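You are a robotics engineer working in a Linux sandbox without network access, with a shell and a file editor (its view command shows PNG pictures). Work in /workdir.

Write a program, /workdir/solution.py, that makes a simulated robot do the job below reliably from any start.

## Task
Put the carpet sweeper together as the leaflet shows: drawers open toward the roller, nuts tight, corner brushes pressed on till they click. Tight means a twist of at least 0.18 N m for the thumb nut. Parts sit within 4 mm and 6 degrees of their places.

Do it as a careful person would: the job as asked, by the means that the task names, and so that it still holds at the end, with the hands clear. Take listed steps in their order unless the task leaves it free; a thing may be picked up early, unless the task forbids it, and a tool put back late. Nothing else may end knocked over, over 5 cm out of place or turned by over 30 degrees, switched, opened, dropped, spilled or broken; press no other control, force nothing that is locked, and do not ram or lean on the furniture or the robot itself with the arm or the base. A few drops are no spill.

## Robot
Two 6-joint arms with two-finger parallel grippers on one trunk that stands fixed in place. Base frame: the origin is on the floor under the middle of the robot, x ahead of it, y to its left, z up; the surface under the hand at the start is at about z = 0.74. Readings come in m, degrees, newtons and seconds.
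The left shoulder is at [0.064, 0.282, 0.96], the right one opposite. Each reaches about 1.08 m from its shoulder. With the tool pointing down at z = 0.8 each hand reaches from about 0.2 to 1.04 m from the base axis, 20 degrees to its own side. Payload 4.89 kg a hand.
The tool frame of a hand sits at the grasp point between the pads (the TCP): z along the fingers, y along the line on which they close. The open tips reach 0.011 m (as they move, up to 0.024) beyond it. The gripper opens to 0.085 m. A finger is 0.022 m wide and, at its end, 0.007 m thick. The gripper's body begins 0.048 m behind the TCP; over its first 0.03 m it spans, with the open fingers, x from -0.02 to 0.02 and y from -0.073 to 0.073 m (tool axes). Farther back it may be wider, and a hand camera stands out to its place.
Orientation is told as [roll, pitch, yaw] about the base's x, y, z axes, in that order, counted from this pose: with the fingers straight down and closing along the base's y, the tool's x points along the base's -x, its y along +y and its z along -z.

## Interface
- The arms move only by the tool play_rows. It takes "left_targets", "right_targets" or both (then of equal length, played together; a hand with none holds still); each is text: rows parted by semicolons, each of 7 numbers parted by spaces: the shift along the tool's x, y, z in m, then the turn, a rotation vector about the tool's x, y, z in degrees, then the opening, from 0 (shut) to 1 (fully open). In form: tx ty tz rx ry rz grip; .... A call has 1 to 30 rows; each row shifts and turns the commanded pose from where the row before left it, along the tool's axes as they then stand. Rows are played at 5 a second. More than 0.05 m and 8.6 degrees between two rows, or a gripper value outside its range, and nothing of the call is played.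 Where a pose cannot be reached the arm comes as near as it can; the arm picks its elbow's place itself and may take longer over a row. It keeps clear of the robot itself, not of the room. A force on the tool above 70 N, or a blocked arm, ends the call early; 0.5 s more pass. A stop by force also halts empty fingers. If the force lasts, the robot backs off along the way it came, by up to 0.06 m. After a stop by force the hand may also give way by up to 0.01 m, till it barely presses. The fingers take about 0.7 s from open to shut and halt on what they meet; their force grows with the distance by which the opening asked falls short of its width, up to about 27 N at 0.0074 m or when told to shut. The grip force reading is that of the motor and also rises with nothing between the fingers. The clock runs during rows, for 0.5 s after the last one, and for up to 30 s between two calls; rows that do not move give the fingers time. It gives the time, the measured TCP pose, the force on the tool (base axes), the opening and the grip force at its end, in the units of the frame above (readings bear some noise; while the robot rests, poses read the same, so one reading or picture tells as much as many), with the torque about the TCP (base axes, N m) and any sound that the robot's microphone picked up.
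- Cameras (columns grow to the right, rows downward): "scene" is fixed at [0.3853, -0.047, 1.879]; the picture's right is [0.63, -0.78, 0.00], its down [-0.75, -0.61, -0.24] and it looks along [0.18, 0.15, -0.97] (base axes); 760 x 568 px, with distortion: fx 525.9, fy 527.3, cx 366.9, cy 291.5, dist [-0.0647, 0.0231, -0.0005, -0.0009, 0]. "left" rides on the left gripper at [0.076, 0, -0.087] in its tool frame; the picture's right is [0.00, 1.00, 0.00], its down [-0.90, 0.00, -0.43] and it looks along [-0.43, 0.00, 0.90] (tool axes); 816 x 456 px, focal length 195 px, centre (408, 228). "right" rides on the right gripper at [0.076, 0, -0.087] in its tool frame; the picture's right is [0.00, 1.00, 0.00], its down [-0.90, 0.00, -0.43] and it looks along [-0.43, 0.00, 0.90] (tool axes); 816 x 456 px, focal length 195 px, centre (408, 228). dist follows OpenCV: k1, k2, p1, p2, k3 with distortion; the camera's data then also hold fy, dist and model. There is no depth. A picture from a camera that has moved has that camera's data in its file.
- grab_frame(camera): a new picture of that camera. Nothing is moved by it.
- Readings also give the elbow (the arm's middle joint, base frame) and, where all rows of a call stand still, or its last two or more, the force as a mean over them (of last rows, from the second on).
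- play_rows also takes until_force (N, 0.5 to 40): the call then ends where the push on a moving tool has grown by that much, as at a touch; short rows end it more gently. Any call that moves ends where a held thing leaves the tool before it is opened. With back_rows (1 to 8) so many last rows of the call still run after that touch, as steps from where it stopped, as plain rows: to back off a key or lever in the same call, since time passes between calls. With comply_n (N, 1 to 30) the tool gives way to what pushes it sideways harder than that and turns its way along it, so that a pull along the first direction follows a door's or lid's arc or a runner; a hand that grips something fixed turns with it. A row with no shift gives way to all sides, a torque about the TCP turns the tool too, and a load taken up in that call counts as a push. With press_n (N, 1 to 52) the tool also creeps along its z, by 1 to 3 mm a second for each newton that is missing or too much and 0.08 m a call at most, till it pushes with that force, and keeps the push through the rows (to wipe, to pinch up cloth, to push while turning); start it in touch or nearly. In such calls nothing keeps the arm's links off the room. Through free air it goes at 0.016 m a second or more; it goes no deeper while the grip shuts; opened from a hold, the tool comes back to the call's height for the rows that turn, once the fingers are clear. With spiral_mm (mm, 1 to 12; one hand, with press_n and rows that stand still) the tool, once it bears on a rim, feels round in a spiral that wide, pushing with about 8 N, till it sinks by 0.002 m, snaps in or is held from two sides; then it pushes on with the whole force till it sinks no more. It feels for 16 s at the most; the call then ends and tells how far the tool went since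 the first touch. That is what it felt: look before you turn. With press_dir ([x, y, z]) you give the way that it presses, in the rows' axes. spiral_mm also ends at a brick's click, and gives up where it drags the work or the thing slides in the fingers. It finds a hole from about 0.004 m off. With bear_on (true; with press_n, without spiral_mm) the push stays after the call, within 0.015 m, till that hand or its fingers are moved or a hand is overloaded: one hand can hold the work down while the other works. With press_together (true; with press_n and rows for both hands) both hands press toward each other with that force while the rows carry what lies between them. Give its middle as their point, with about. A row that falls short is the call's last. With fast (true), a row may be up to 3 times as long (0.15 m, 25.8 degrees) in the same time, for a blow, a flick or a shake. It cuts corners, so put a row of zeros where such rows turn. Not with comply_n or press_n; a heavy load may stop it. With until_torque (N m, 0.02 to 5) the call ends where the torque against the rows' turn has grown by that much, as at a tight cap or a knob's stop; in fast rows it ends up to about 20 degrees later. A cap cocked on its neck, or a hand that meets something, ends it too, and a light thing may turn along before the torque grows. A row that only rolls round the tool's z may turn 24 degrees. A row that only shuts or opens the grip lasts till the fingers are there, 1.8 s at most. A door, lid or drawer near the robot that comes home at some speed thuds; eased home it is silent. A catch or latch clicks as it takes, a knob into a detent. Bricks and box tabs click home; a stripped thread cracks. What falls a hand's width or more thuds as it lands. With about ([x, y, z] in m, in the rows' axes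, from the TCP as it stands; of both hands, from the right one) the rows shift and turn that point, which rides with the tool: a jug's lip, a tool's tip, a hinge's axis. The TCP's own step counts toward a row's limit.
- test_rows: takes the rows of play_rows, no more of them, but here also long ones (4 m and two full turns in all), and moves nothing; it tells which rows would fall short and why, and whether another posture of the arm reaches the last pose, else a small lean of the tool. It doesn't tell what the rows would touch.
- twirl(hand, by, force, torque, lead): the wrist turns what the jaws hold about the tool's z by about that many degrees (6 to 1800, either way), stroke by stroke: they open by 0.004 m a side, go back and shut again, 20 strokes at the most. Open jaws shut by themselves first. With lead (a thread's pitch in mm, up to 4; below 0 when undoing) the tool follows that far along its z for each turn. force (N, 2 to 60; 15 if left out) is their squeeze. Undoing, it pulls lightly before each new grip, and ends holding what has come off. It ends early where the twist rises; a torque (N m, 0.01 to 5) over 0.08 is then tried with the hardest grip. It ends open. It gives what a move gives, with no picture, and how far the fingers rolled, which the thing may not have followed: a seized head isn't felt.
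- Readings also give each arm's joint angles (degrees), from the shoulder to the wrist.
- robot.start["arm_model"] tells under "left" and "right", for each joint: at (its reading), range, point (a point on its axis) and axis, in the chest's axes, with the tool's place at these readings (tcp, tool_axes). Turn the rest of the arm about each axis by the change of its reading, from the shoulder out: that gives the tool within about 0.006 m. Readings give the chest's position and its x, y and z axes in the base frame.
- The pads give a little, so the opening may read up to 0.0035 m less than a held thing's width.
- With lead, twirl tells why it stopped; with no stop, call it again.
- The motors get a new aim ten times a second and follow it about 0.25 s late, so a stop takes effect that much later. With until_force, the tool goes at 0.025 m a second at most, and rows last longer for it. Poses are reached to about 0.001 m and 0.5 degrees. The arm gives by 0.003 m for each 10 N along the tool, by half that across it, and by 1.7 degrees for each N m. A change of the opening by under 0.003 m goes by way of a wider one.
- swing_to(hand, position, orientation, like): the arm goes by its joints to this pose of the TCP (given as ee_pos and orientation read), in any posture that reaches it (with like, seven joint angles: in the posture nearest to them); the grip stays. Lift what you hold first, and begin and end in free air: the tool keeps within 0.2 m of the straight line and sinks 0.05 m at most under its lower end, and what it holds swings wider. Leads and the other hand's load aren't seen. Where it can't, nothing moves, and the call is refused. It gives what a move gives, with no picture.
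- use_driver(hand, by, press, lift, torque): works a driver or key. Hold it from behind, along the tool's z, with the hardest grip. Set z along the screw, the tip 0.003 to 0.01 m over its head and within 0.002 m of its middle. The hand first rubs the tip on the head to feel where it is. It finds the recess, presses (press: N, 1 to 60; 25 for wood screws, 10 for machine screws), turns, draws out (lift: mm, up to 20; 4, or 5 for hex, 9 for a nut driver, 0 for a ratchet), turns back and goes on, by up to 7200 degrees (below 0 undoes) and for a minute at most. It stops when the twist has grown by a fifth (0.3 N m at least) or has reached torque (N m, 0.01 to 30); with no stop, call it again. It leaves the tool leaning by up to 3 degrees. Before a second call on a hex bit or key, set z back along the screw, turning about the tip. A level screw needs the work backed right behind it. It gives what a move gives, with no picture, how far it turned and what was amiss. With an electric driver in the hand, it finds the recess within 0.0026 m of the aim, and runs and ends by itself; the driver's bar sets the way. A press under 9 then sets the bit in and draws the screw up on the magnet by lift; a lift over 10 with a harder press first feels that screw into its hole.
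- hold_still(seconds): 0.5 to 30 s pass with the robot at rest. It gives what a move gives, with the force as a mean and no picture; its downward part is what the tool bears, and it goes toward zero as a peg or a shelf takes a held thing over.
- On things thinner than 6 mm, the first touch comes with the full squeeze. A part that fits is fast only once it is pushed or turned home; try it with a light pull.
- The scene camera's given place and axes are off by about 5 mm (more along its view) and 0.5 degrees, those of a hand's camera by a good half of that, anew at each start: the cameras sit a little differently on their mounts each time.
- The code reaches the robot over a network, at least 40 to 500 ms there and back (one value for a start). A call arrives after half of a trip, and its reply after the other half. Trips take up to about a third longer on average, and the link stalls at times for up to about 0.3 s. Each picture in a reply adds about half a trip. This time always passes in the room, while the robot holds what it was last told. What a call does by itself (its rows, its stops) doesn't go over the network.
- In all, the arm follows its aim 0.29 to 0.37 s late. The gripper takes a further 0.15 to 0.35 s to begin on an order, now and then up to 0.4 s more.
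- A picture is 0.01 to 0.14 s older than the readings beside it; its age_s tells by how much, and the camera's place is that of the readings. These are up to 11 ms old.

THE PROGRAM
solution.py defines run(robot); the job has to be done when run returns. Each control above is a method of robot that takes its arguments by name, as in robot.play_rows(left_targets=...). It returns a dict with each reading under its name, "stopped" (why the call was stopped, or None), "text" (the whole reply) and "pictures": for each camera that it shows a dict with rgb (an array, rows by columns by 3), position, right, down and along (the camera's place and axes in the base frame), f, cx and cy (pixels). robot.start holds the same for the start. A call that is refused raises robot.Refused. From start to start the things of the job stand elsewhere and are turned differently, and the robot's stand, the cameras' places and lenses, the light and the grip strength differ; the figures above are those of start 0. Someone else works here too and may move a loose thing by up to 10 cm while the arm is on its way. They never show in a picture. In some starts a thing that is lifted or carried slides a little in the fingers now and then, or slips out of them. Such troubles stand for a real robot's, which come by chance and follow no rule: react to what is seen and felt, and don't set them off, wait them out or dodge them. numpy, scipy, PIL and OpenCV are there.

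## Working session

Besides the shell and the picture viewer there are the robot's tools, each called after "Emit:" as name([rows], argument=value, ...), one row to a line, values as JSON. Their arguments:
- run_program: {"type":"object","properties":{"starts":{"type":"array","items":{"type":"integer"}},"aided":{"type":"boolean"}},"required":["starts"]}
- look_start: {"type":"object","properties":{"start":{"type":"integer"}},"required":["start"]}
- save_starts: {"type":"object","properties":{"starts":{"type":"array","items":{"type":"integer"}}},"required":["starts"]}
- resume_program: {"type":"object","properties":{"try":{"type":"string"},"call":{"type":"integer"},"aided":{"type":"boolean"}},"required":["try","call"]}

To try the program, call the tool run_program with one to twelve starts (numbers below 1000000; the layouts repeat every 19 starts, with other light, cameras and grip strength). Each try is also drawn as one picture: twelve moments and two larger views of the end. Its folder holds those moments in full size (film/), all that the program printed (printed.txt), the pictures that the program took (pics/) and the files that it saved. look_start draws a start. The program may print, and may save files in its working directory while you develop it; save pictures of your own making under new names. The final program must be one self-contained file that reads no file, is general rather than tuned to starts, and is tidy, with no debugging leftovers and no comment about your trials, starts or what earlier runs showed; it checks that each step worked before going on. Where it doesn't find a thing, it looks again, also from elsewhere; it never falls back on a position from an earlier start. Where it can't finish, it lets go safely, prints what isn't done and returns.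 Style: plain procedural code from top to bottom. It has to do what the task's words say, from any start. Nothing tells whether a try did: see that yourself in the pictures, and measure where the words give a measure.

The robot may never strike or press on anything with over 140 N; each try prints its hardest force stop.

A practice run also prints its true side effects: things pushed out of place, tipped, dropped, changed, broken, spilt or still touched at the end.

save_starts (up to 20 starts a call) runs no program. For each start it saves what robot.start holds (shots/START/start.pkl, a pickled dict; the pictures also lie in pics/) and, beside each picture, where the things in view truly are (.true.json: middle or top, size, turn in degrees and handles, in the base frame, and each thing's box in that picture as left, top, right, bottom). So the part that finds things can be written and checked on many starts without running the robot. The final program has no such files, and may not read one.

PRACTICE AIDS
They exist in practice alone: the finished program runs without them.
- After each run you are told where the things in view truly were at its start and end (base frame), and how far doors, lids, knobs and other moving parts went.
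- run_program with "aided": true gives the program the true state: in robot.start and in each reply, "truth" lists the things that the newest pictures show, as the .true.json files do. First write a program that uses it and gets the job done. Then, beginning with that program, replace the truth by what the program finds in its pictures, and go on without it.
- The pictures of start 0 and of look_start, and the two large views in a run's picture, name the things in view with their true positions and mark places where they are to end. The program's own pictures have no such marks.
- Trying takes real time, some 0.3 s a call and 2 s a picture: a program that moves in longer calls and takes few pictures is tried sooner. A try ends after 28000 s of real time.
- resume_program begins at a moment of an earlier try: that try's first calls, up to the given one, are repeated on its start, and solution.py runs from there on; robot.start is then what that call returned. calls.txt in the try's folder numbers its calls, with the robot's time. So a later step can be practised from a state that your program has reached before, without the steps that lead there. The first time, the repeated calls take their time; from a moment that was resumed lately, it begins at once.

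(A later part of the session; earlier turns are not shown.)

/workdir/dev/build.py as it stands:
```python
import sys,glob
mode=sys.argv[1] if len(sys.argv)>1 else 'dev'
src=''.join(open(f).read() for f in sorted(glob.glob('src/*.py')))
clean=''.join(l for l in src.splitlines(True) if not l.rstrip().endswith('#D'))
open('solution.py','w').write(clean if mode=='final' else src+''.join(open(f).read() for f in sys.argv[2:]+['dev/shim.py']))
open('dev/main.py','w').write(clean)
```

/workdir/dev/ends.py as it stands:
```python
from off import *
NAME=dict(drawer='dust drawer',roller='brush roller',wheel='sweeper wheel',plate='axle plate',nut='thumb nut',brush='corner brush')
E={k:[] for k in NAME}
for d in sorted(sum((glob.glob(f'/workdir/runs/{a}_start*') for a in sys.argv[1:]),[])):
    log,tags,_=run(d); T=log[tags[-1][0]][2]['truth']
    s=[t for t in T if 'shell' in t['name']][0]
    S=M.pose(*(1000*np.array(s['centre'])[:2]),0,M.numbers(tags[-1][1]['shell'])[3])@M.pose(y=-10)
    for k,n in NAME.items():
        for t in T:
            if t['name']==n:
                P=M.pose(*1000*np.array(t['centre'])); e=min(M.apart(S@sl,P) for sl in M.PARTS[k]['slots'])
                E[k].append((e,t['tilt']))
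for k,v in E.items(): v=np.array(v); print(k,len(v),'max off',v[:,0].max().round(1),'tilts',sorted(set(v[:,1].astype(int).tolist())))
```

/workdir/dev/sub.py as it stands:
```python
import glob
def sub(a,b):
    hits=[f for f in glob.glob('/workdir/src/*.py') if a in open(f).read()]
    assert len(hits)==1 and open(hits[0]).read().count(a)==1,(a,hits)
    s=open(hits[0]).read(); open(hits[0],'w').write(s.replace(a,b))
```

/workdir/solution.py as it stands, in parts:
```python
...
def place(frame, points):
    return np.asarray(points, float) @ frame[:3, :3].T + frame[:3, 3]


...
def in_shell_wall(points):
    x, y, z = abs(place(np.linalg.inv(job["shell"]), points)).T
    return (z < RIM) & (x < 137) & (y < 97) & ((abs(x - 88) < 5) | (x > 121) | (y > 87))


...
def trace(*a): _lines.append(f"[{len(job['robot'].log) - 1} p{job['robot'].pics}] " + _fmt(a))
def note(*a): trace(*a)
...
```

```bash
cd /workdir && PYTHONPATH=dev python3 - <<'E'
from sub import sub
sub('''        return at_fingers / 15 + at_body / 30 + 20 * failures + in_shell_wall(place(hand, fingers)).sum()
''','''        tips = place(hand, fingers)
        blocked = in_shell_wall(tips).sum() + 3 * np.sum(tips[:, 2] < -8)
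        return at_fingers / 15 + at_body / 30 + 20 * failures + blocked
''')
sub('''walls of the shell in the fingers' way,''','''the table or the shell's walls in the fingers' way,''')
E
python3 dev/build.py final && awk 'length>120' solution.py; grep -c "trace(\|note(\|truth" solution.py; python3 -c "import sys; sys.path.insert(0,'/workdir'); import solution"; rm -rf dev/src_028; cp -r src dev/src_028
```

```text
0
```

Emit:
run_program(starts=[86,87,88,89,90,91,92,93,94,95,96,97], aided=false)

```text
start 86: the program ran to its end; ended at 1056 s after 534 calls; force stops 0; side effects: none; picture: runs/028_start86/film.png
truly, at the start (base frame, m): sweeper shell middle [0.819, -0.131, 0.768], turned -88.0 degrees; brush roller middle [0.717, 0.138, 0.765], turned -7.0 degrees; sweeper wheel middle [0.946, 0.238, 0.774], turned -180.0 degrees; sweeper wheel middle [0.946, 0.186, 0.774], turned 180.0 degrees; sweeper wheel middle [0.946, 0.134, 0.774], turned 180.0 degrees; sweeper wheel middle [0.946, 0.082, 0.774], turned -180.0 degrees; dust drawer middle [0.893, 0.401, 0.764], turned -169.0 degrees; axle plate middle [0.85, -0.395, 0.753], turned 0.0 degrees; dust drawer middle [0.838, 0.181, 0.764], turned -95.0 degrees; axle plate middle [0.94, -0.395, 0.753], turned 0.0 degrees; thumb nut middle [0.778, -0.513, 0.746], turned 102.0 degrees; corner brush middle [0.711, -0.383, 0.751], turned 96.0 degrees; thumb nut middle [0.623, -0.25, 0.746], turned -149.0 degrees; corner brush middle [0.601, -0.058, 0.751], turned -129.0 degrees; keeper bar middle [0.8, 0.557, 0.748], turned -90.0 degrees; wheel cradle middle [0.945, 0.16, 0.759], turned -90.0 degrees
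truly, at the end (base frame, m): sweeper shell middle [0.818, -0.13, 0.768], turned -88.0 degrees; brush roller middle [0.807, -0.13, 0.774], turned 2.0 degrees; sweeper wheel middle [0.872, -0.236, 0.774], turned -178.0 degrees; sweeper wheel middle [0.743, -0.025, 0.774], turned -178.0 degrees; sweeper wheel middle [0.864, -0.02, 0.774], turned -178.0 degrees; sweeper wheel middle [0.752, -0.239, 0.774], turned -178.0 degrees; dust drawer middle [0.87, -0.128, 0.767], turned -88.0 degrees; axle plate middle [0.805, -0.024, 0.782], turned 92.0 degrees; dust drawer middle [0.746, -0.132, 0.767], turned 92.0 degrees; axle plate middle [0.811, -0.237, 0.782], turned 92.0 degrees; thumb nut middle [0.811, -0.237, 0.792], turned 93.0 degrees; corner brush middle [0.692, -0.019, 0.79], turned 113.0 degrees; thumb nut middle [0.804, -0.023, 0.792], turned 162.0 degrees; corner brush middle [0.7, -0.249, 0.79], turned -163.0 degrees; blue plug middle [0.67, -0.617, 0.746], turned 0.0 degrees; white plug middle [0.717, -0.589, 0.745], turned 0.0 degrees
The sweeper is put together.

start 87: the program ran to its end; ended at 1250 s after 537 calls; force stops 0; side effects: none; picture: runs/028_start87/film.png
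truly, at the start (base frame, m): sweeper shell middle [0.704, -0.074, 0.768], turned -86.0 degrees; brush roller middle [0.595, 0.223, 0.765], turned -2.0 degrees; sweeper wheel middle [0.846, 0.288, 0.774], turned -180.0 degrees; sweeper wheel middle [0.846, 0.236, 0.774], turned -180.0 degrees; sweeper wheel middle [0.846, 0.184, 0.774], turned -180.0 degrees; sweeper wheel middle [0.846, 0.132, 0.774], turned -180.0 degrees; dust drawer middle [0.672, 0.203, 0.764], turned -90.0 degrees; axle plate middle [0.75, -0.345, 0.753], turned 0.0 degrees; dust drawer middle [0.76, 0.207, 0.764], turned -93.0 degrees; axle plate middle [0.84, -0.345, 0.753], turned 0.0 degrees; thumb nut middle [0.515, -0.07, 0.746], turned -106.0 degrees; corner brush middle [0.609, -0.338, 0.751], turned 77.0 degrees; thumb nut middle [0.691, -0.502, 0.746], turned -79.0 degrees; corner brush middle [0.494, -0.356, 0.751], turned 151.0 degrees; white plug middle [0.617, -0.539, 0.745], turned 0.0 degrees; blue plug middle [0.57, -0.567, 0.746], turned 0.0 degrees
truly, at the end (base frame, m): sweeper shell middle [0.704, -0.073, 0.768], turned -86.0 degrees; brush roller middle [0.694, -0.074, 0.774], turned -176.0 degrees; sweeper wheel middle [0.744, 0.038, 0.774], turned -176.0 degrees; sweeper wheel middle [0.641, -0.184, 0.774], turned -175.0 degrees; sweeper wheel middle [0.762, -0.175, 0.774], turned -175.0 degrees; sweeper wheel middle [0.625, 0.029, 0.774], turned -175.0 degrees; dust drawer middle [0.632, -0.079, 0.767], turned 95.0 degrees; axle plate middle [0.685, 0.033, 0.782], turned 95.0 degrees; dust drawer middle [0.755, -0.068, 0.767], turned -85.0 degrees; axle plate middle [0.702, -0.18, 0.782], turned 94.0 degrees; thumb nut middle [0.702, -0.18, 0.792], turned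 -162.0 degrees; corner brush middle [0.591, -0.197, 0.79], turned 81.0 degrees; thumb nut middle [0.685, 0.033, 0.792], turned -85.0 degrees; corner brush middle [0.573, 0.032, 0.79], turned 155.0 degrees; blue plug middle [0.57, -0.567, 0.746], turned 0.0 degrees; white plug middle [0.617, -0.539, 0.745], turned 0.0 degrees
Trying again: the left hand was stopped: stopped in row 1 (left hand): the held thing left the tool; the commanded pose is now the measured one.
Trying again: the drawer isn't where it was.
The sweeper is put together.

start 88: the program ran to its end; ended at 1062 s after 525 calls; force stops 0; side effects: none; picture: runs/028_start88/film.png
truly, at the start (base frame, m): sweeper shell middle [0.711, 0.029, 0.768], turned -90.0 degrees; brush roller middle [0.494, 0.282, 0.765], turned 9.0 degrees; sweeper wheel middle [0.853, 0.439, 0.774], turned -179.0 degrees; sweeper wheel middle [0.853, 0.387, 0.774], turned -179.0 degrees; sweeper wheel middle [0.854, 0.335, 0.774], turned -179.0 degrees; sweeper wheel middle [0.854, 0.283, 0.774], turned -179.0 degrees; dust drawer middle [0.622, 0.347, 0.764], turned -92.0 degrees; axle plate middle [0.711, -0.283, 0.753], turned 3.0 degrees; dust drawer middle [0.737, 0.307, 0.764], turned -101.0 degrees; axle plate middle [0.801, -0.278, 0.753], turned 3.0 degrees; thumb nut middle [0.417, -0.048, 0.746], turned -106.0 degrees; corner brush middle [0.581, -0.175, 0.751], turned 164.0 degrees; thumb nut middle [0.593, -0.345, 0.746], turned -147.0 degrees; corner brush middle [0.395, -0.227, 0.751], turned -26.0 degrees; plate rest middle [0.756, -0.28, 0.745], turned -87.0 degrees; white plug middle [0.617, -0.439, 0.745], turned 0.0 degrees
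truly, at the end (base frame, m): sweeper shell middle [0.711, 0.029, 0.768], turned -90.0 degrees; brush roller middle [0.7, 0.031, 0.774], turned 0.0 degrees; sweeper wheel middle [0.76, -0.076, 0.774], turned -180.0 degrees; sweeper wheel middle [0.64, -0.076, 0.774], turned -180.0 degrees; sweeper wheel middle [0.64, 0.138, 0.774], turned 180.0 degrees; sweeper wheel middle [0.76, 0.137, 0.774], turned 180.0 degrees; dust drawer middle [0.763, 0.031, 0.767], turned -90.0 degrees; axle plate middle [0.7, -0.076, 0.782], turned 90.0 degrees; dust drawer middle [0.64, 0.031, 0.767], turned 90.0 degrees; axle plate middle [0.7, 0.137, 0.782], turned 90.0 degrees; thumb nut middle [0.7, 0.137, 0.792], turned -129.0 degrees; corner brush middle [0.588, -0.085, 0.79], turned 165.0 degrees; thumb nut middle [0.7, -0.077, 0.792], turned -123.0 degrees; corner brush middle [0.588, 0.145, 0.79], turned -12.0 degrees; blue plug middle [0.57, -0.467, 0.746], turned 0.0 degrees; white plug middle [0.617, -0.439, 0.745], turned 0.0 degrees
Trying again: the left hand was stopped: stopped in row 4 (left hand): the held thing left the tool; the commanded pose is now the measured one.
Trying again: the drawer slipped out of the fingers.
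The sweeper is put together.

start 89: the program ran to its end; ended at 1272 s after 547 calls; force stops 0; side effects: none; picture: runs/028_start89/film.png
truly, at the start (base frame, m): sweeper shell middle [0.425, -0.032, 0.768], turned 0.0 degrees; brush roller middle [0.518, 0.266, 0.765], turned -12.0 degrees; sweeper wheel middle [0.835, 0.34, 0.774], turned -168.0 degrees; sweeper wheel middle [0.846, 0.289, 0.774], turned -168.0 degrees; sweeper wheel middle [0.856, 0.238, 0.774], turned -168.0 degrees; sweeper wheel middle [0.867, 0.187, 0.774], turned -168.0 degrees; dust drawer middle [0.618, 0.364, 0.764], turned -98.0 degrees; axle plate middle [0.653, -0.268, 0.753], turned -7.0 degrees; dust drawer middle [0.693, 0.141, 0.764], turned 63.0 degrees; axle plate middle [0.742, -0.28, 0.753], turned -7.0 degrees; thumb nut middle [0.429, -0.318, 0.746], turned 51.0 degrees; corner brush middle [0.484, -0.228, 0.751], turned -173.0 degrees; thumb nut middle [0.786, -0.006, 0.746], turned 31.0 degrees; corner brush middle [0.545, -0.365, 0.751], turned 1.0 degrees; plate rest middle [0.698, -0.274, 0.745], turned -97.0 degrees; wheel cradle middle [0.85, 0.263, 0.759], turned -78.0 degrees
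truly, at the end (base frame, m): sweeper shell middle [0.424, -0.032, 0.768], turned 1.0 degrees; brush roller middle [0.423, -0.043, 0.774], turned 91.0 degrees; sweeper wheel middle [0.316, 0.015, 0.774], turned 91.0 degrees; sweeper wheel middle [0.318, -0.105, 0.774], turned 91.0 degrees; sweeper wheel middle [0.531, -0.101, 0.774], turned 91.0 degrees; sweeper wheel middle [0.53, 0.018, 0.774], turned 91.0 degrees; dust drawer middle [0.424, -0.105, 0.767], turned -179.0 degrees; axle plate middle [0.316, -0.044, 0.782], turned 0.0 degrees; dust drawer middle [0.422, 0.019, 0.767], turned 1.0 degrees; axle plate middle [0.53, -0.041, 0.782], turned 2.0 degrees; thumb nut middle [0.316, -0.044, 0.792], turned -87.0 degrees; corner brush middle [0.54, -0.153, 0.79], turned -79.0 degrees; thumb nut middle [0.53, -0.041, 0.792], turned -2.0 degrees; corner brush middle [0.31, -0.156, 0.79], turned 91.0 degrees; blue plug middle [0.52, -0.517, 0.746], turned 0.0 degrees; white plug middle [0.567, -0.489, 0.745], turned 0.0 degrees
Trying again: the right hand was stopped: stopped in row 1 (right hand): the held thing left the tool; the commanded pose is now the measured one.
Trying again: the right hand was stopped: stopped in row 5 (right hand): the held thing left the tool; the commanded pose is now the measured one.
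Trying again: the brush isn't where it was.
The sweeper is put together.

start 90: the program ran to its end; ended at 1045 s after 499 calls; force stops 0; side effects: none; picture: runs/028_start90/film.png
truly, at the start (base frame, m): sweeper shell middle [0.746, -0.06, 0.768], turned -88.0 degrees; brush roller middle [0.597, 0.244, 0.765], turned 18.0 degrees; sweeper wheel middle [0.887, 0.292, 0.774], turned 180.0 degrees; sweeper wheel middle [0.887, 0.24, 0.774], turned 180.0 degrees; sweeper wheel middle [0.887, 0.188, 0.774], turned 180.0 degrees; sweeper wheel middle [0.886, 0.136, 0.774], turned 180.0 degrees; dust drawer middle [0.715, 0.203, 0.764], turned -102.0 degrees; axle plate middle [0.8, -0.345, 0.753], turned 0.0 degrees; dust drawer middle [0.805, 0.205, 0.764], turned -90.0 degrees; axle plate middle [0.89, -0.345, 0.753], turned 0.0 degrees; thumb nut middle [0.55, -0.15, 0.746], turned 61.0 degrees; corner brush middle [0.519, -0.467, 0.751], turned 16.0 degrees; thumb nut middle [0.603, -0.294, 0.746], turned 38.0 degrees; corner brush middle [0.516, -0.031, 0.751], turned -52.0 degrees; white plug middle [0.667, -0.539, 0.745], turned 0.0 degrees; blue plug middle [0.62, -0.567, 0.746], turned 0.0 degrees
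truly, at the end (base frame, m): sweeper shell middle [0.746, -0.059, 0.768], turned -89.0 degrees; brush roller middle [0.735, -0.059, 0.774], turned 1.0 degrees; sweeper wheel middle [0.798, -0.163, 0.774], turned -179.0 degrees; sweeper wheel middle [0.677, -0.166, 0.774], turned -179.0 degrees; sweeper wheel middle [0.673, 0.046, 0.774], turned -179.0 degrees; sweeper wheel middle [0.792, 0.05, 0.774], turned -179.0 degrees; dust drawer middle [0.797, -0.058, 0.767], turned -89.0 degrees; axle plate middle [0.739, -0.166, 0.782], turned 92.0 degrees; dust drawer middle [0.673, -0.059, 0.767], turned 91.0 degrees; axle plate middle [0.733, 0.049, 0.782], turned 91.0 degrees; thumb nut middle [0.732, 0.048, 0.792], turned 33.0 degrees; corner brush middle [0.62, 0.054, 0.79], turned 48.0 degrees; thumb nut middle [0.738, -0.166, 0.792], turned 2.0 degrees; corner brush middle [0.626, -0.176, 0.79], turned -110.0 degrees; blue plug middle [0.62, -0.567, 0.746], turned 0.0 degrees; white plug middle [0.667, -0.539, 0.745], turned 0.0 degrees
Trying again: the fingers met something on the way to the drawer.
The sweeper is put together.

start 91: the program ran to its end; ended at 1171 s after 533 calls; force stops 0; side effects: none; picture: runs/028_start91/film.png
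truly, at the start (base frame, m): sweeper shell middle [0.718, -0.021, 0.768], turned -91.0 degrees; brush roller middle [0.511, 0.269, 0.765], turned -34.0 degrees; sweeper wheel middle [0.818, 0.357, 0.774], turned 179.0 degrees; sweeper wheel middle [0.818, 0.305, 0.774], turned 179.0 degrees; sweeper wheel middle [0.817, 0.253, 0.774], turned 179.0 degrees; sweeper wheel middle [0.817, 0.201, 0.774], turned 179.0 degrees; dust drawer middle [0.485, 0.043, 0.764], turned -102.0 degrees; axle plate middle [0.711, -0.311, 0.753], turned -7.0 degrees; dust drawer middle [0.651, 0.28, 0.764], turned 75.0 degrees; axle plate middle [0.801, -0.322, 0.753], turned -7.0 degrees; thumb nut middle [0.63, -0.253, 0.746], turned 152.0 degrees; corner brush middle [0.547, -0.251, 0.751], turned -157.0 degrees; thumb nut middle [0.539, -0.132, 0.746], turned -59.0 degrees; corner brush middle [0.534, -0.361, 0.751], turned 24.0 degrees; plate rest middle [0.756, -0.316, 0.745], turned -97.0 degrees; white plug middle [0.617, -0.489, 0.745], turned 0.0 degrees
truly, at the end (base frame, m): sweeper shell middle [0.717, -0.02, 0.768], turned -91.0 degrees; brush roller middle [0.706, -0.02, 0.774], turned -1.0 degrees; sweeper wheel middle [0.647, 0.089, 0.774], turned 179.0 degrees; sweeper wheel middle [0.765, -0.127, 0.774], turned 180.0 degrees; sweeper wheel middle [0.645, -0.124, 0.774], turned 180.0 degrees; sweeper wheel middle [0.767, 0.087, 0.774], turned 180.0 degrees; dust drawer middle [0.768, -0.019, 0.767], turned -90.0 degrees; axle plate middle [0.708, 0.088, 0.782], turned -91.0 degrees; dust drawer middle [0.645, -0.018, 0.767], turned 90.0 degrees; axle plate middle [0.706, -0.125, 0.782], turned -91.0 degrees; thumb nut middle [0.708, 0.088, 0.792], turned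 127.0 degrees; corner brush middle [0.593, -0.133, 0.79], turned -157.0 degrees; thumb nut middle [0.705, -0.126, 0.792], turned -146.0 degrees; corner brush middle [0.596, 0.097, 0.79], turned 39.0 degrees; blue plug middle [0.57, -0.517, 0.746], turned 0.0 degrees; white plug middle [0.617, -0.489, 0.745], turned 0.0 degrees
Trying again: the roller isn't seen in its place.
The sweeper is put together.

start 92: the program ran to its end; ended at 1080 s after 465 calls; force stops 0; side effects: none; picture: runs/028_start92/film.png
truly, at the start (base frame, m): sweeper shell middle [0.718, 0.031, 0.768], turned -91.0 degrees; brush roller middle [0.466, 0.266, 0.765], turned -23.0 degrees; sweeper wheel middle [0.839, 0.401, 0.774], turned -178.0 degrees; sweeper wheel middle [0.841, 0.349, 0.774], turned -178.0 degrees; sweeper wheel middle [0.842, 0.297, 0.774], turned -178.0 degrees; sweeper wheel middle [0.844, 0.245, 0.774], turned -178.0 degrees; dust drawer middle [0.584, 0.312, 0.764], turned -87.0 degrees; axle plate middle [0.75, -0.245, 0.753], turned 0.0 degrees; dust drawer middle [0.721, 0.294, 0.764], turned -64.0 degrees; axle plate middle [0.84, -0.245, 0.753], turned 0.0 degrees; thumb nut middle [0.465, -0.17, 0.746], turned -176.0 degrees; corner brush middle [0.516, -0.263, 0.751], turned 18.0 degrees; thumb nut middle [0.532, -0.045, 0.746], turned -105.0 degrees; corner brush middle [0.638, -0.165, 0.751], turned -163.0 degrees; plate rest middle [0.795, -0.245, 0.745], turned -90.0 degrees; white plug middle [0.617, -0.439, 0.745], turned 0.0 degrees
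truly, at the end (base frame, m): sweeper shell middle [0.717, 0.031, 0.768], turned -91.0 degrees; brush roller middle [0.706, 0.032, 0.774], turned -1.0 degrees; sweeper wheel middle [0.768, 0.138, 0.774], turned 179.0 degrees; sweeper wheel middle [0.647, 0.14, 0.774], turned 179.0 degrees; sweeper wheel middle [0.766, -0.075, 0.774], turned 179.0 degrees; sweeper wheel middle [0.645, -0.074, 0.774], turned 180.0 degrees; dust drawer middle [0.768, 0.031, 0.767], turned -91.0 degrees; axle plate middle [0.705, -0.075, 0.782], turned -91.0 degrees; dust drawer middle [0.646, 0.033, 0.767], turned 90.0 degrees; axle plate middle [0.708, 0.14, 0.782], turned -91.0 degrees; thumb nut middle [0.708, 0.139, 0.792], turned -169.0 degrees; corner brush middle [0.596, 0.149, 0.79], turned 16.0 degrees; thumb nut middle [0.705, -0.075, 0.792], turned -120.0 degrees; corner brush middle [0.593, -0.081, 0.79], turned 151.0 degrees; blue plug middle [0.57, -0.467, 0.746], turned 0.0 degrees; white plug middle [0.617, -0.439, 0.745], turned 0.0 degrees
The sweeper is put together.

start 93: the program ran to its end; ended at 1107 s after 566 calls; force stops 0; side effects: none; picture: runs/028_start93/film.png
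truly, at the start (base frame, m): sweeper shell middle [0.758, -0.021, 0.768], turned -96.0 degrees; brush roller middle [0.552, 0.161, 0.765], turned 3.0 degrees; sweeper wheel middle [0.896, 0.338, 0.774], turned -180.0 degrees; sweeper wheel middle [0.896, 0.286, 0.774], turned 180.0 degrees; sweeper wheel middle [0.896, 0.234, 0.774], turned 180.0 degrees; sweeper wheel middle [0.896, 0.182, 0.774], turned -180.0 degrees; dust drawer middle [0.721, 0.245, 0.764], turned -100.0 degrees; axle plate middle [0.713, -0.348, 0.753], turned 4.0 degrees; dust drawer middle [0.807, 0.242, 0.764], turned -90.0 degrees; axle plate middle [0.803, -0.341, 0.753], turned 4.0 degrees; thumb nut middle [0.584, -0.304, 0.746], turned -32.0 degrees; corner brush middle [0.537, -0.097, 0.751], turned -17.0 degrees; thumb nut middle [0.624, -0.221, 0.746], turned -73.0 degrees; corner brush middle [0.505, -0.279, 0.751], turned -87.0 degrees; wheel cradle middle [0.895, 0.26, 0.759], turned -90.0 degrees; plate rest middle [0.758, -0.344, 0.745], turned -86.0 degrees
truly, at the end (base frame, m): sweeper shell middle [0.758, -0.021, 0.768], turned -96.0 degrees; brush roller middle [0.748, -0.02, 0.774], turned 174.0 degrees; sweeper wheel middle [0.699, 0.092, 0.774], turned 174.0 degrees; sweeper wheel middle [0.797, -0.132, 0.774], turned 174.0 degrees; sweeper wheel middle [0.676, -0.118, 0.774], turned 174.0 degrees; sweeper wheel middle [0.818, 0.081, 0.774], turned 174.0 degrees; dust drawer middle [0.81, -0.026, 0.767], turned -96.0 degrees; axle plate middle [0.758, 0.087, 0.782], turned 84.0 degrees; dust drawer middle [0.686, -0.012, 0.767], turned 84.0 degrees; axle plate middle [0.737, -0.126, 0.782], turned 85.0 degrees; thumb nut middle [0.736, -0.125, 0.792], turned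 -42.0 degrees; corner brush middle [0.648, 0.107, 0.79], turned -8.0 degrees; thumb nut middle [0.758, 0.087, 0.792], turned -61.0 degrees; corner brush middle [0.624, -0.122, 0.79], turned -93.0 degrees; blue plug middle [0.62, -0.517, 0.746], turned 0.0 degrees; white plug middle [0.667, -0.489, 0.745], turned 0.0 degrees
Trying again: the wheel doesn't go into its place.
The sweeper is put together.

start 94: the program ran to its end; ended at 955 s after 459 calls; force stops 0; side effects: none; picture: runs/028_start94/film.png
truly, at the start (base frame, m): sweeper shell middle [0.518, -0.035, 0.768], turned 81.0 degrees; brush roller middle [0.56, 0.249, 0.765], turned -18.0 degrees; sweeper wheel middle [0.773, 0.401, 0.774], turned 179.0 degrees; sweeper wheel middle [0.772, 0.349, 0.774], turned 179.0 degrees; sweeper wheel middle [0.771, 0.297, 0.774], turned 179.0 degrees; sweeper wheel middle [0.77, 0.245, 0.774], turned 179.0 degrees; dust drawer middle [0.669, 0.275, 0.764], turned -91.0 degrees; axle plate middle [0.75, -0.295, 0.753], turned 0.0 degrees; dust drawer middle [0.77, 0.01, 0.764], turned -126.0 degrees; axle plate middle [0.84, -0.295, 0.753], turned 0.0 degrees; thumb nut middle [0.614, -0.253, 0.746], turned 21.0 degrees; corner brush middle [0.633, -0.356, 0.751], turned -28.0 degrees; thumb nut middle [0.769, -0.148, 0.746], turned -54.0 degrees; corner brush middle [0.519, -0.322, 0.751], turned -99.0 degrees; wheel cradle middle [0.77, 0.323, 0.759], turned -91.0 degrees; plate rest middle [0.795, -0.295, 0.745], turned -90.0 degrees
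truly, at the end (base frame, m): sweeper shell middle [0.517, -0.035, 0.768], turned 81.0 degrees; brush roller middle [0.528, -0.037, 0.774], turned 171.0 degrees; sweeper wheel middle [0.602, 0.061, 0.774], turned 171.0 degrees; sweeper wheel middle [0.484, 0.078, 0.774], turned 172.0 degrees; sweeper wheel middle [0.57, -0.151, 0.774], turned 171.0 degrees; sweeper wheel middle [0.451, -0.134, 0.774], turned 172.0 degrees; dust drawer middle [0.466, -0.028, 0.767], turned 82.0 degrees; axle plate middle [0.512, -0.142, 0.782], turned 82.0 degrees; dust drawer middle [0.589, -0.045, 0.767], turned -99.0 degrees; axle plate middle [0.544, 0.07, 0.782], turned 81.0 degrees; thumb nut middle [0.543, 0.069, 0.792], turned 8.0 degrees; corner brush middle [0.621, -0.167, 0.79], turned -37.0 degrees; thumb nut middle [0.511, -0.143, 0.792], turned -68.0 degrees; corner brush middle [0.655, 0.06, 0.79], turned -108.0 degrees; blue plug middle [0.57, -0.517, 0.746], turned 0.0 degrees; white plug middle [0.617, -0.489, 0.745], turned 0.0 degrees
The sweeper is put together.

start 95: the program ran to its end; ended at 1051 s after 459 calls; force stops 0; side effects: none; picture: runs/028_start95/film.png
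truly, at the start (base frame, m): sweeper shell middle [0.462, 0.027, 0.768], turned 3.0 degrees; brush roller middle [0.469, 0.33, 0.765], turned 24.0 degrees; sweeper wheel middle [0.82, 0.437, 0.774], turned 170.0 degrees; sweeper wheel middle [0.811, 0.386, 0.774], turned 170.0 degrees; sweeper wheel middle [0.802, 0.335, 0.774], turned 170.0 degrees; sweeper wheel middle [0.794, 0.284, 0.774], turned 170.0 degrees; dust drawer middle [0.605, 0.348, 0.764], turned -95.0 degrees; axle plate middle [0.663, -0.305, 0.753], turned 8.0 degrees; dust drawer middle [0.69, 0.339, 0.764], turned -85.0 degrees; axle plate middle [0.752, -0.292, 0.753], turned 8.0 degrees; thumb nut middle [0.58, -0.279, 0.746], turned 26.0 degrees; corner brush middle [0.407, -0.22, 0.751], turned 135.0 degrees; thumb nut middle [0.752, -0.029, 0.746], turned 139.0 degrees; corner brush middle [0.443, -0.345, 0.751], turned 31.0 degrees; plate rest middle [0.707, -0.299, 0.745], turned -82.0 degrees; wheel cradle middle [0.806, 0.361, 0.759], turned -100.0 degrees
truly, at the end (base frame, m): sweeper shell middle [0.461, 0.027, 0.768], turned 3.0 degrees; brush roller middle [0.46, 0.016, 0.774], turned 93.0 degrees; sweeper wheel middle [0.57, -0.037, 0.774], turned 93.0 degrees; sweeper wheel middle [0.351, 0.071, 0.774], turned 93.0 degrees; sweeper wheel middle [0.358, -0.05, 0.774], turned 93.0 degrees; sweeper wheel middle [0.564, 0.083, 0.774], turned 93.0 degrees; dust drawer middle [0.464, -0.045, 0.767], turned -177.0 degrees; axle plate middle [0.568, 0.023, 0.782], turned -177.0 degrees; dust drawer middle [0.458, 0.079, 0.767], turned 3.0 degrees; axle plate middle [0.353, 0.011, 0.782], turned -177.0 degrees; thumb nut middle [0.354, 0.011, 0.792], turned 34.0 degrees; corner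 brush middle [0.582, -0.089, 0.79], turned -132.0 degrees; thumb nut middle [0.567, 0.022, 0.792], turned 133.0 degrees; corner brush middle [0.352, -0.102, 0.79], turned 138.0 degrees; blue plug middle [0.52, -0.467, 0.746], turned 0.0 degrees; white plug middle [0.567, -0.439, 0.745], turned 0.0 degrees
The sweeper is put together.

start 96: the program ran to its end; ended at 1062 s after 507 calls; force stops 0; side effects: none; picture: runs/028_start96/film.png
truly, at the start (base frame, m): sweeper shell middle [0.811, 0.079, 0.768], turned -90.0 degrees; brush roller middle [0.674, 0.371, 0.765], turned 1.0 degrees; sweeper wheel middle [0.946, 0.424, 0.774], turned 165.0 degrees; sweeper wheel middle [0.932, 0.373, 0.774], turned 165.0 degrees; sweeper wheel middle [0.919, 0.323, 0.774], turned 165.0 degrees; sweeper wheel middle [0.906, 0.273, 0.774], turned 165.0 degrees; dust drawer middle [0.536, 0.227, 0.764], turned -72.0 degrees; axle plate middle [0.842, -0.202, 0.753], turned -3.0 degrees; dust drawer middle [0.791, 0.373, 0.764], turned -112.0 degrees; axle plate middle [0.932, -0.206, 0.753], turned -3.0 degrees; thumb nut middle [0.776, -0.271, 0.746], turned 22.0 degrees; corner brush middle [0.779, -0.363, 0.751], turned 179.0 degrees; thumb nut middle [0.554, 0.051, 0.746], turned 176.0 degrees; corner brush middle [0.554, -0.093, 0.751], turned -79.0 degrees; blue plug middle [0.67, -0.417, 0.746], turned 0.0 degrees; white plug middle [0.717, -0.389, 0.745], turned 0.0 degrees
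truly, at the end (base frame, m): sweeper shell middle [0.81, 0.079, 0.768], turned -90.0 degrees; brush roller middle [0.801, 0.081, 0.774], turned 180.0 degrees; sweeper wheel middle [0.861, 0.187, 0.774], turned 180.0 degrees; sweeper wheel middle [0.741, 0.188, 0.774], turned 180.0 degrees; sweeper wheel middle [0.739, -0.026, 0.774], turned 180.0 degrees; sweeper wheel middle [0.86, -0.027, 0.774], turned 180.0 degrees; dust drawer middle [0.862, 0.079, 0.767], turned -91.0 degrees; axle plate middle [0.8, 0.187, 0.782], turned -90.0 degrees; dust drawer middle [0.739, 0.081, 0.767], turned 89.0 degrees; axle plate middle [0.8, -0.027, 0.782], turned 89.0 degrees; thumb nut middle [0.8, -0.027, 0.792], turned 17.0 degrees; corner brush middle [0.688, 0.196, 0.79], turned -121.0 degrees; thumb nut middle [0.8, 0.187, 0.792], turned 177.0 degrees; corner brush middle [0.687, -0.034, 0.79], turned -94.0 degrees; blue plug middle [0.67, -0.417, 0.746], turned 0.0 degrees; white plug middle [0.717, -0.389, 0.745], turned 0.0 degrees
Trying again: the brush isn't where it was.
The sweeper is put together.

start 97: the program ran to its end; ended at 1118 s after 515 calls; force stops 0; side effects: none; picture: runs/028_start97/film.png
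truly, at the start (base frame, m): sweeper shell middle [0.656, -0.02, 0.768], turned -89.0 degrees; brush roller middle [0.5, 0.252, 0.765], turned -19.0 degrees; sweeper wheel middle [0.793, 0.371, 0.774], turned 177.0 degrees; sweeper wheel middle [0.79, 0.319, 0.774], turned 177.0 degrees; sweeper wheel middle [0.788, 0.267, 0.774], turned 177.0 degrees; sweeper wheel middle [0.785, 0.215, 0.774], turned 177.0 degrees; dust drawer middle [0.615, 0.264, 0.764], turned 81.0 degrees; axle plate middle [0.7, -0.295, 0.753], turned 0.0 degrees; dust drawer middle [0.703, 0.267, 0.764], turned -90.0 degrees; axle plate middle [0.79, -0.295, 0.753], turned 0.0 degrees; thumb nut middle [0.491, -0.34, 0.746], turned -80.0 degrees; corner brush middle [0.436, -0.163, 0.751], turned 106.0 degrees; thumb nut middle [0.627, -0.238, 0.746], turned -161.0 degrees; corner brush middle [0.589, -0.32, 0.751], turned 0.0 degrees; plate rest middle [0.745, -0.295, 0.745], turned -90.0 degrees; wheel cradle middle [0.788, 0.293, 0.759], turned -93.0 degrees
truly, at the end (base frame, m): sweeper shell middle [0.656, -0.021, 0.768], turned -88.0 degrees; brush roller middle [0.646, -0.022, 0.774], turned -179.0 degrees; sweeper wheel middle [0.702, 0.088, 0.774], turned -178.0 degrees; sweeper wheel middle [0.582, 0.084, 0.774], turned -178.0 degrees; sweeper wheel middle [0.708, -0.125, 0.774], turned -178.0 degrees; sweeper wheel middle [0.589, -0.129, 0.774], turned -178.0 degrees; dust drawer middle [0.707, -0.017, 0.767], turned -88.0 degrees; axle plate middle [0.643, 0.086, 0.782], turned 91.0 degrees; dust drawer middle [0.585, -0.023, 0.767], turned 92.0 degrees; axle plate middle [0.649, -0.127, 0.782], turned 92.0 degrees; thumb nut middle [0.648, -0.127, 0.792], turned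 -57.0 degrees; corner brush middle [0.531, 0.092, 0.79], turned 107.0 degrees; thumb nut middle [0.643, 0.087, 0.792], turned -149.0 degrees; corner brush middle [0.537, -0.138, 0.79], turned 2.0 degrees; blue plug middle [0.52, -0.517, 0.746], turned 0.0 degrees; white plug middle [0.567, -0.489, 0.745], turned 0.0 degrees
Trying again: the fingers met something on the way to the wheel.
Trying again: the plate slipped out of the fingers.
The sweeper is put together.
```

View /workdir/runs/028_start97/film.png

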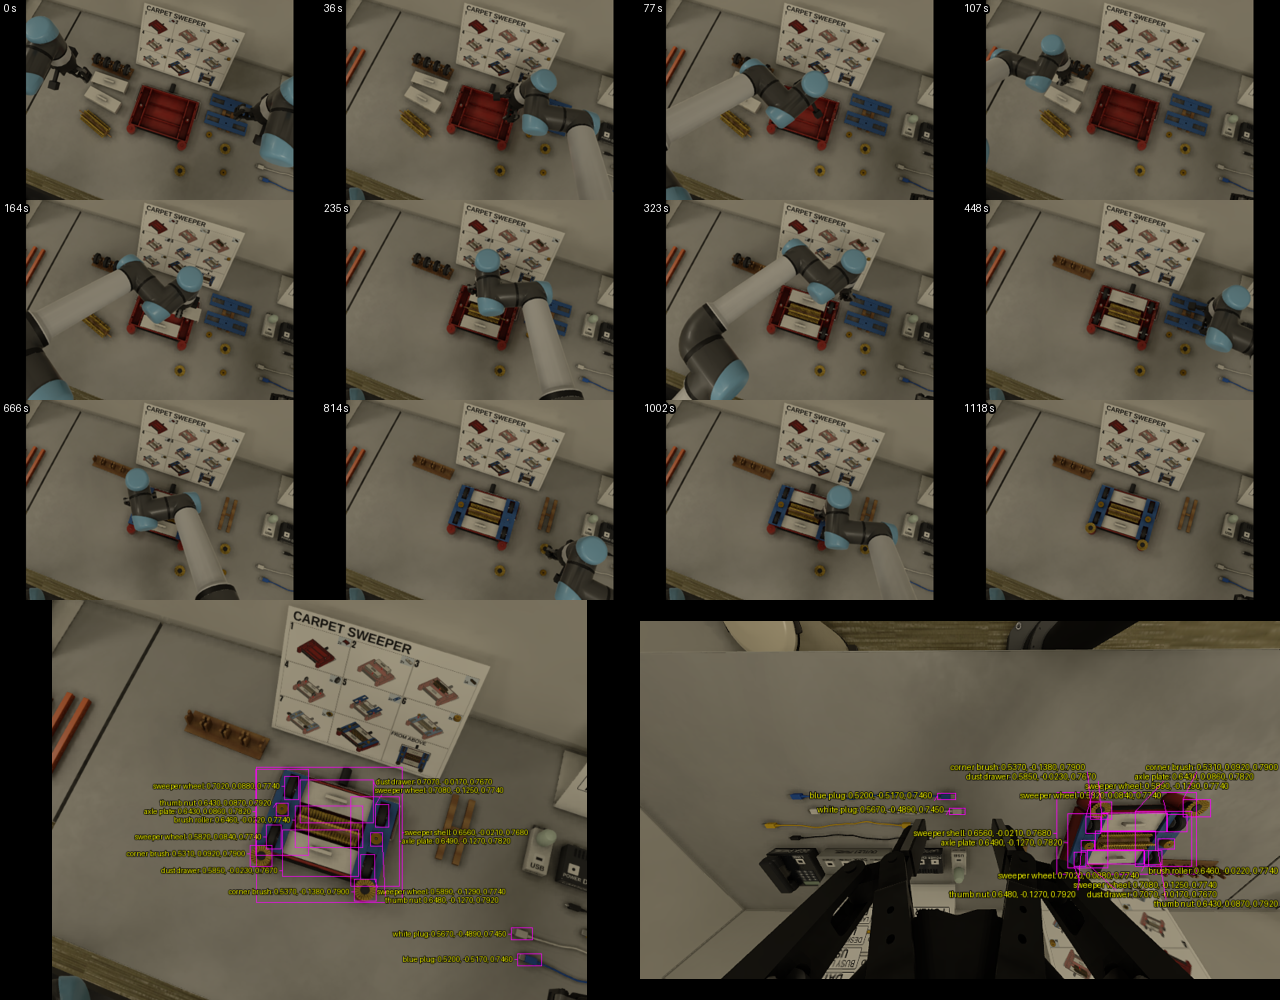

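```bash
cd /workdir && cmp solution.py runs/028_start97/solution.py && echo same; grep -c "left the tool\|slipped out" runs/028_start*/printed.txt | sed 's#runs/028_##;s#/printed.txt##' | tr '\n' ' '; grep -n -i "start [0-9]\|trial\|debug\|#D" solution.py
```

```text
same
start86:0 start87:1 start88:2 start89:2 start90:0 start91:0 start92:0 start93:0 start94:0 start95:0 start96:0 start97:1 637:        trials = chance.uniform(-1, 1, changes.shape) * leeway
639:            matches = crease_match(maps[blur], middle @ nudge(trials))
640:            changes, marks = np.where((matches > marks)[:, None], trials, changes), np.maximum(matches, marks)
642:            trials = 0.3 * changes + 0.7 * (changes[marks.argmax()] + differences)
```

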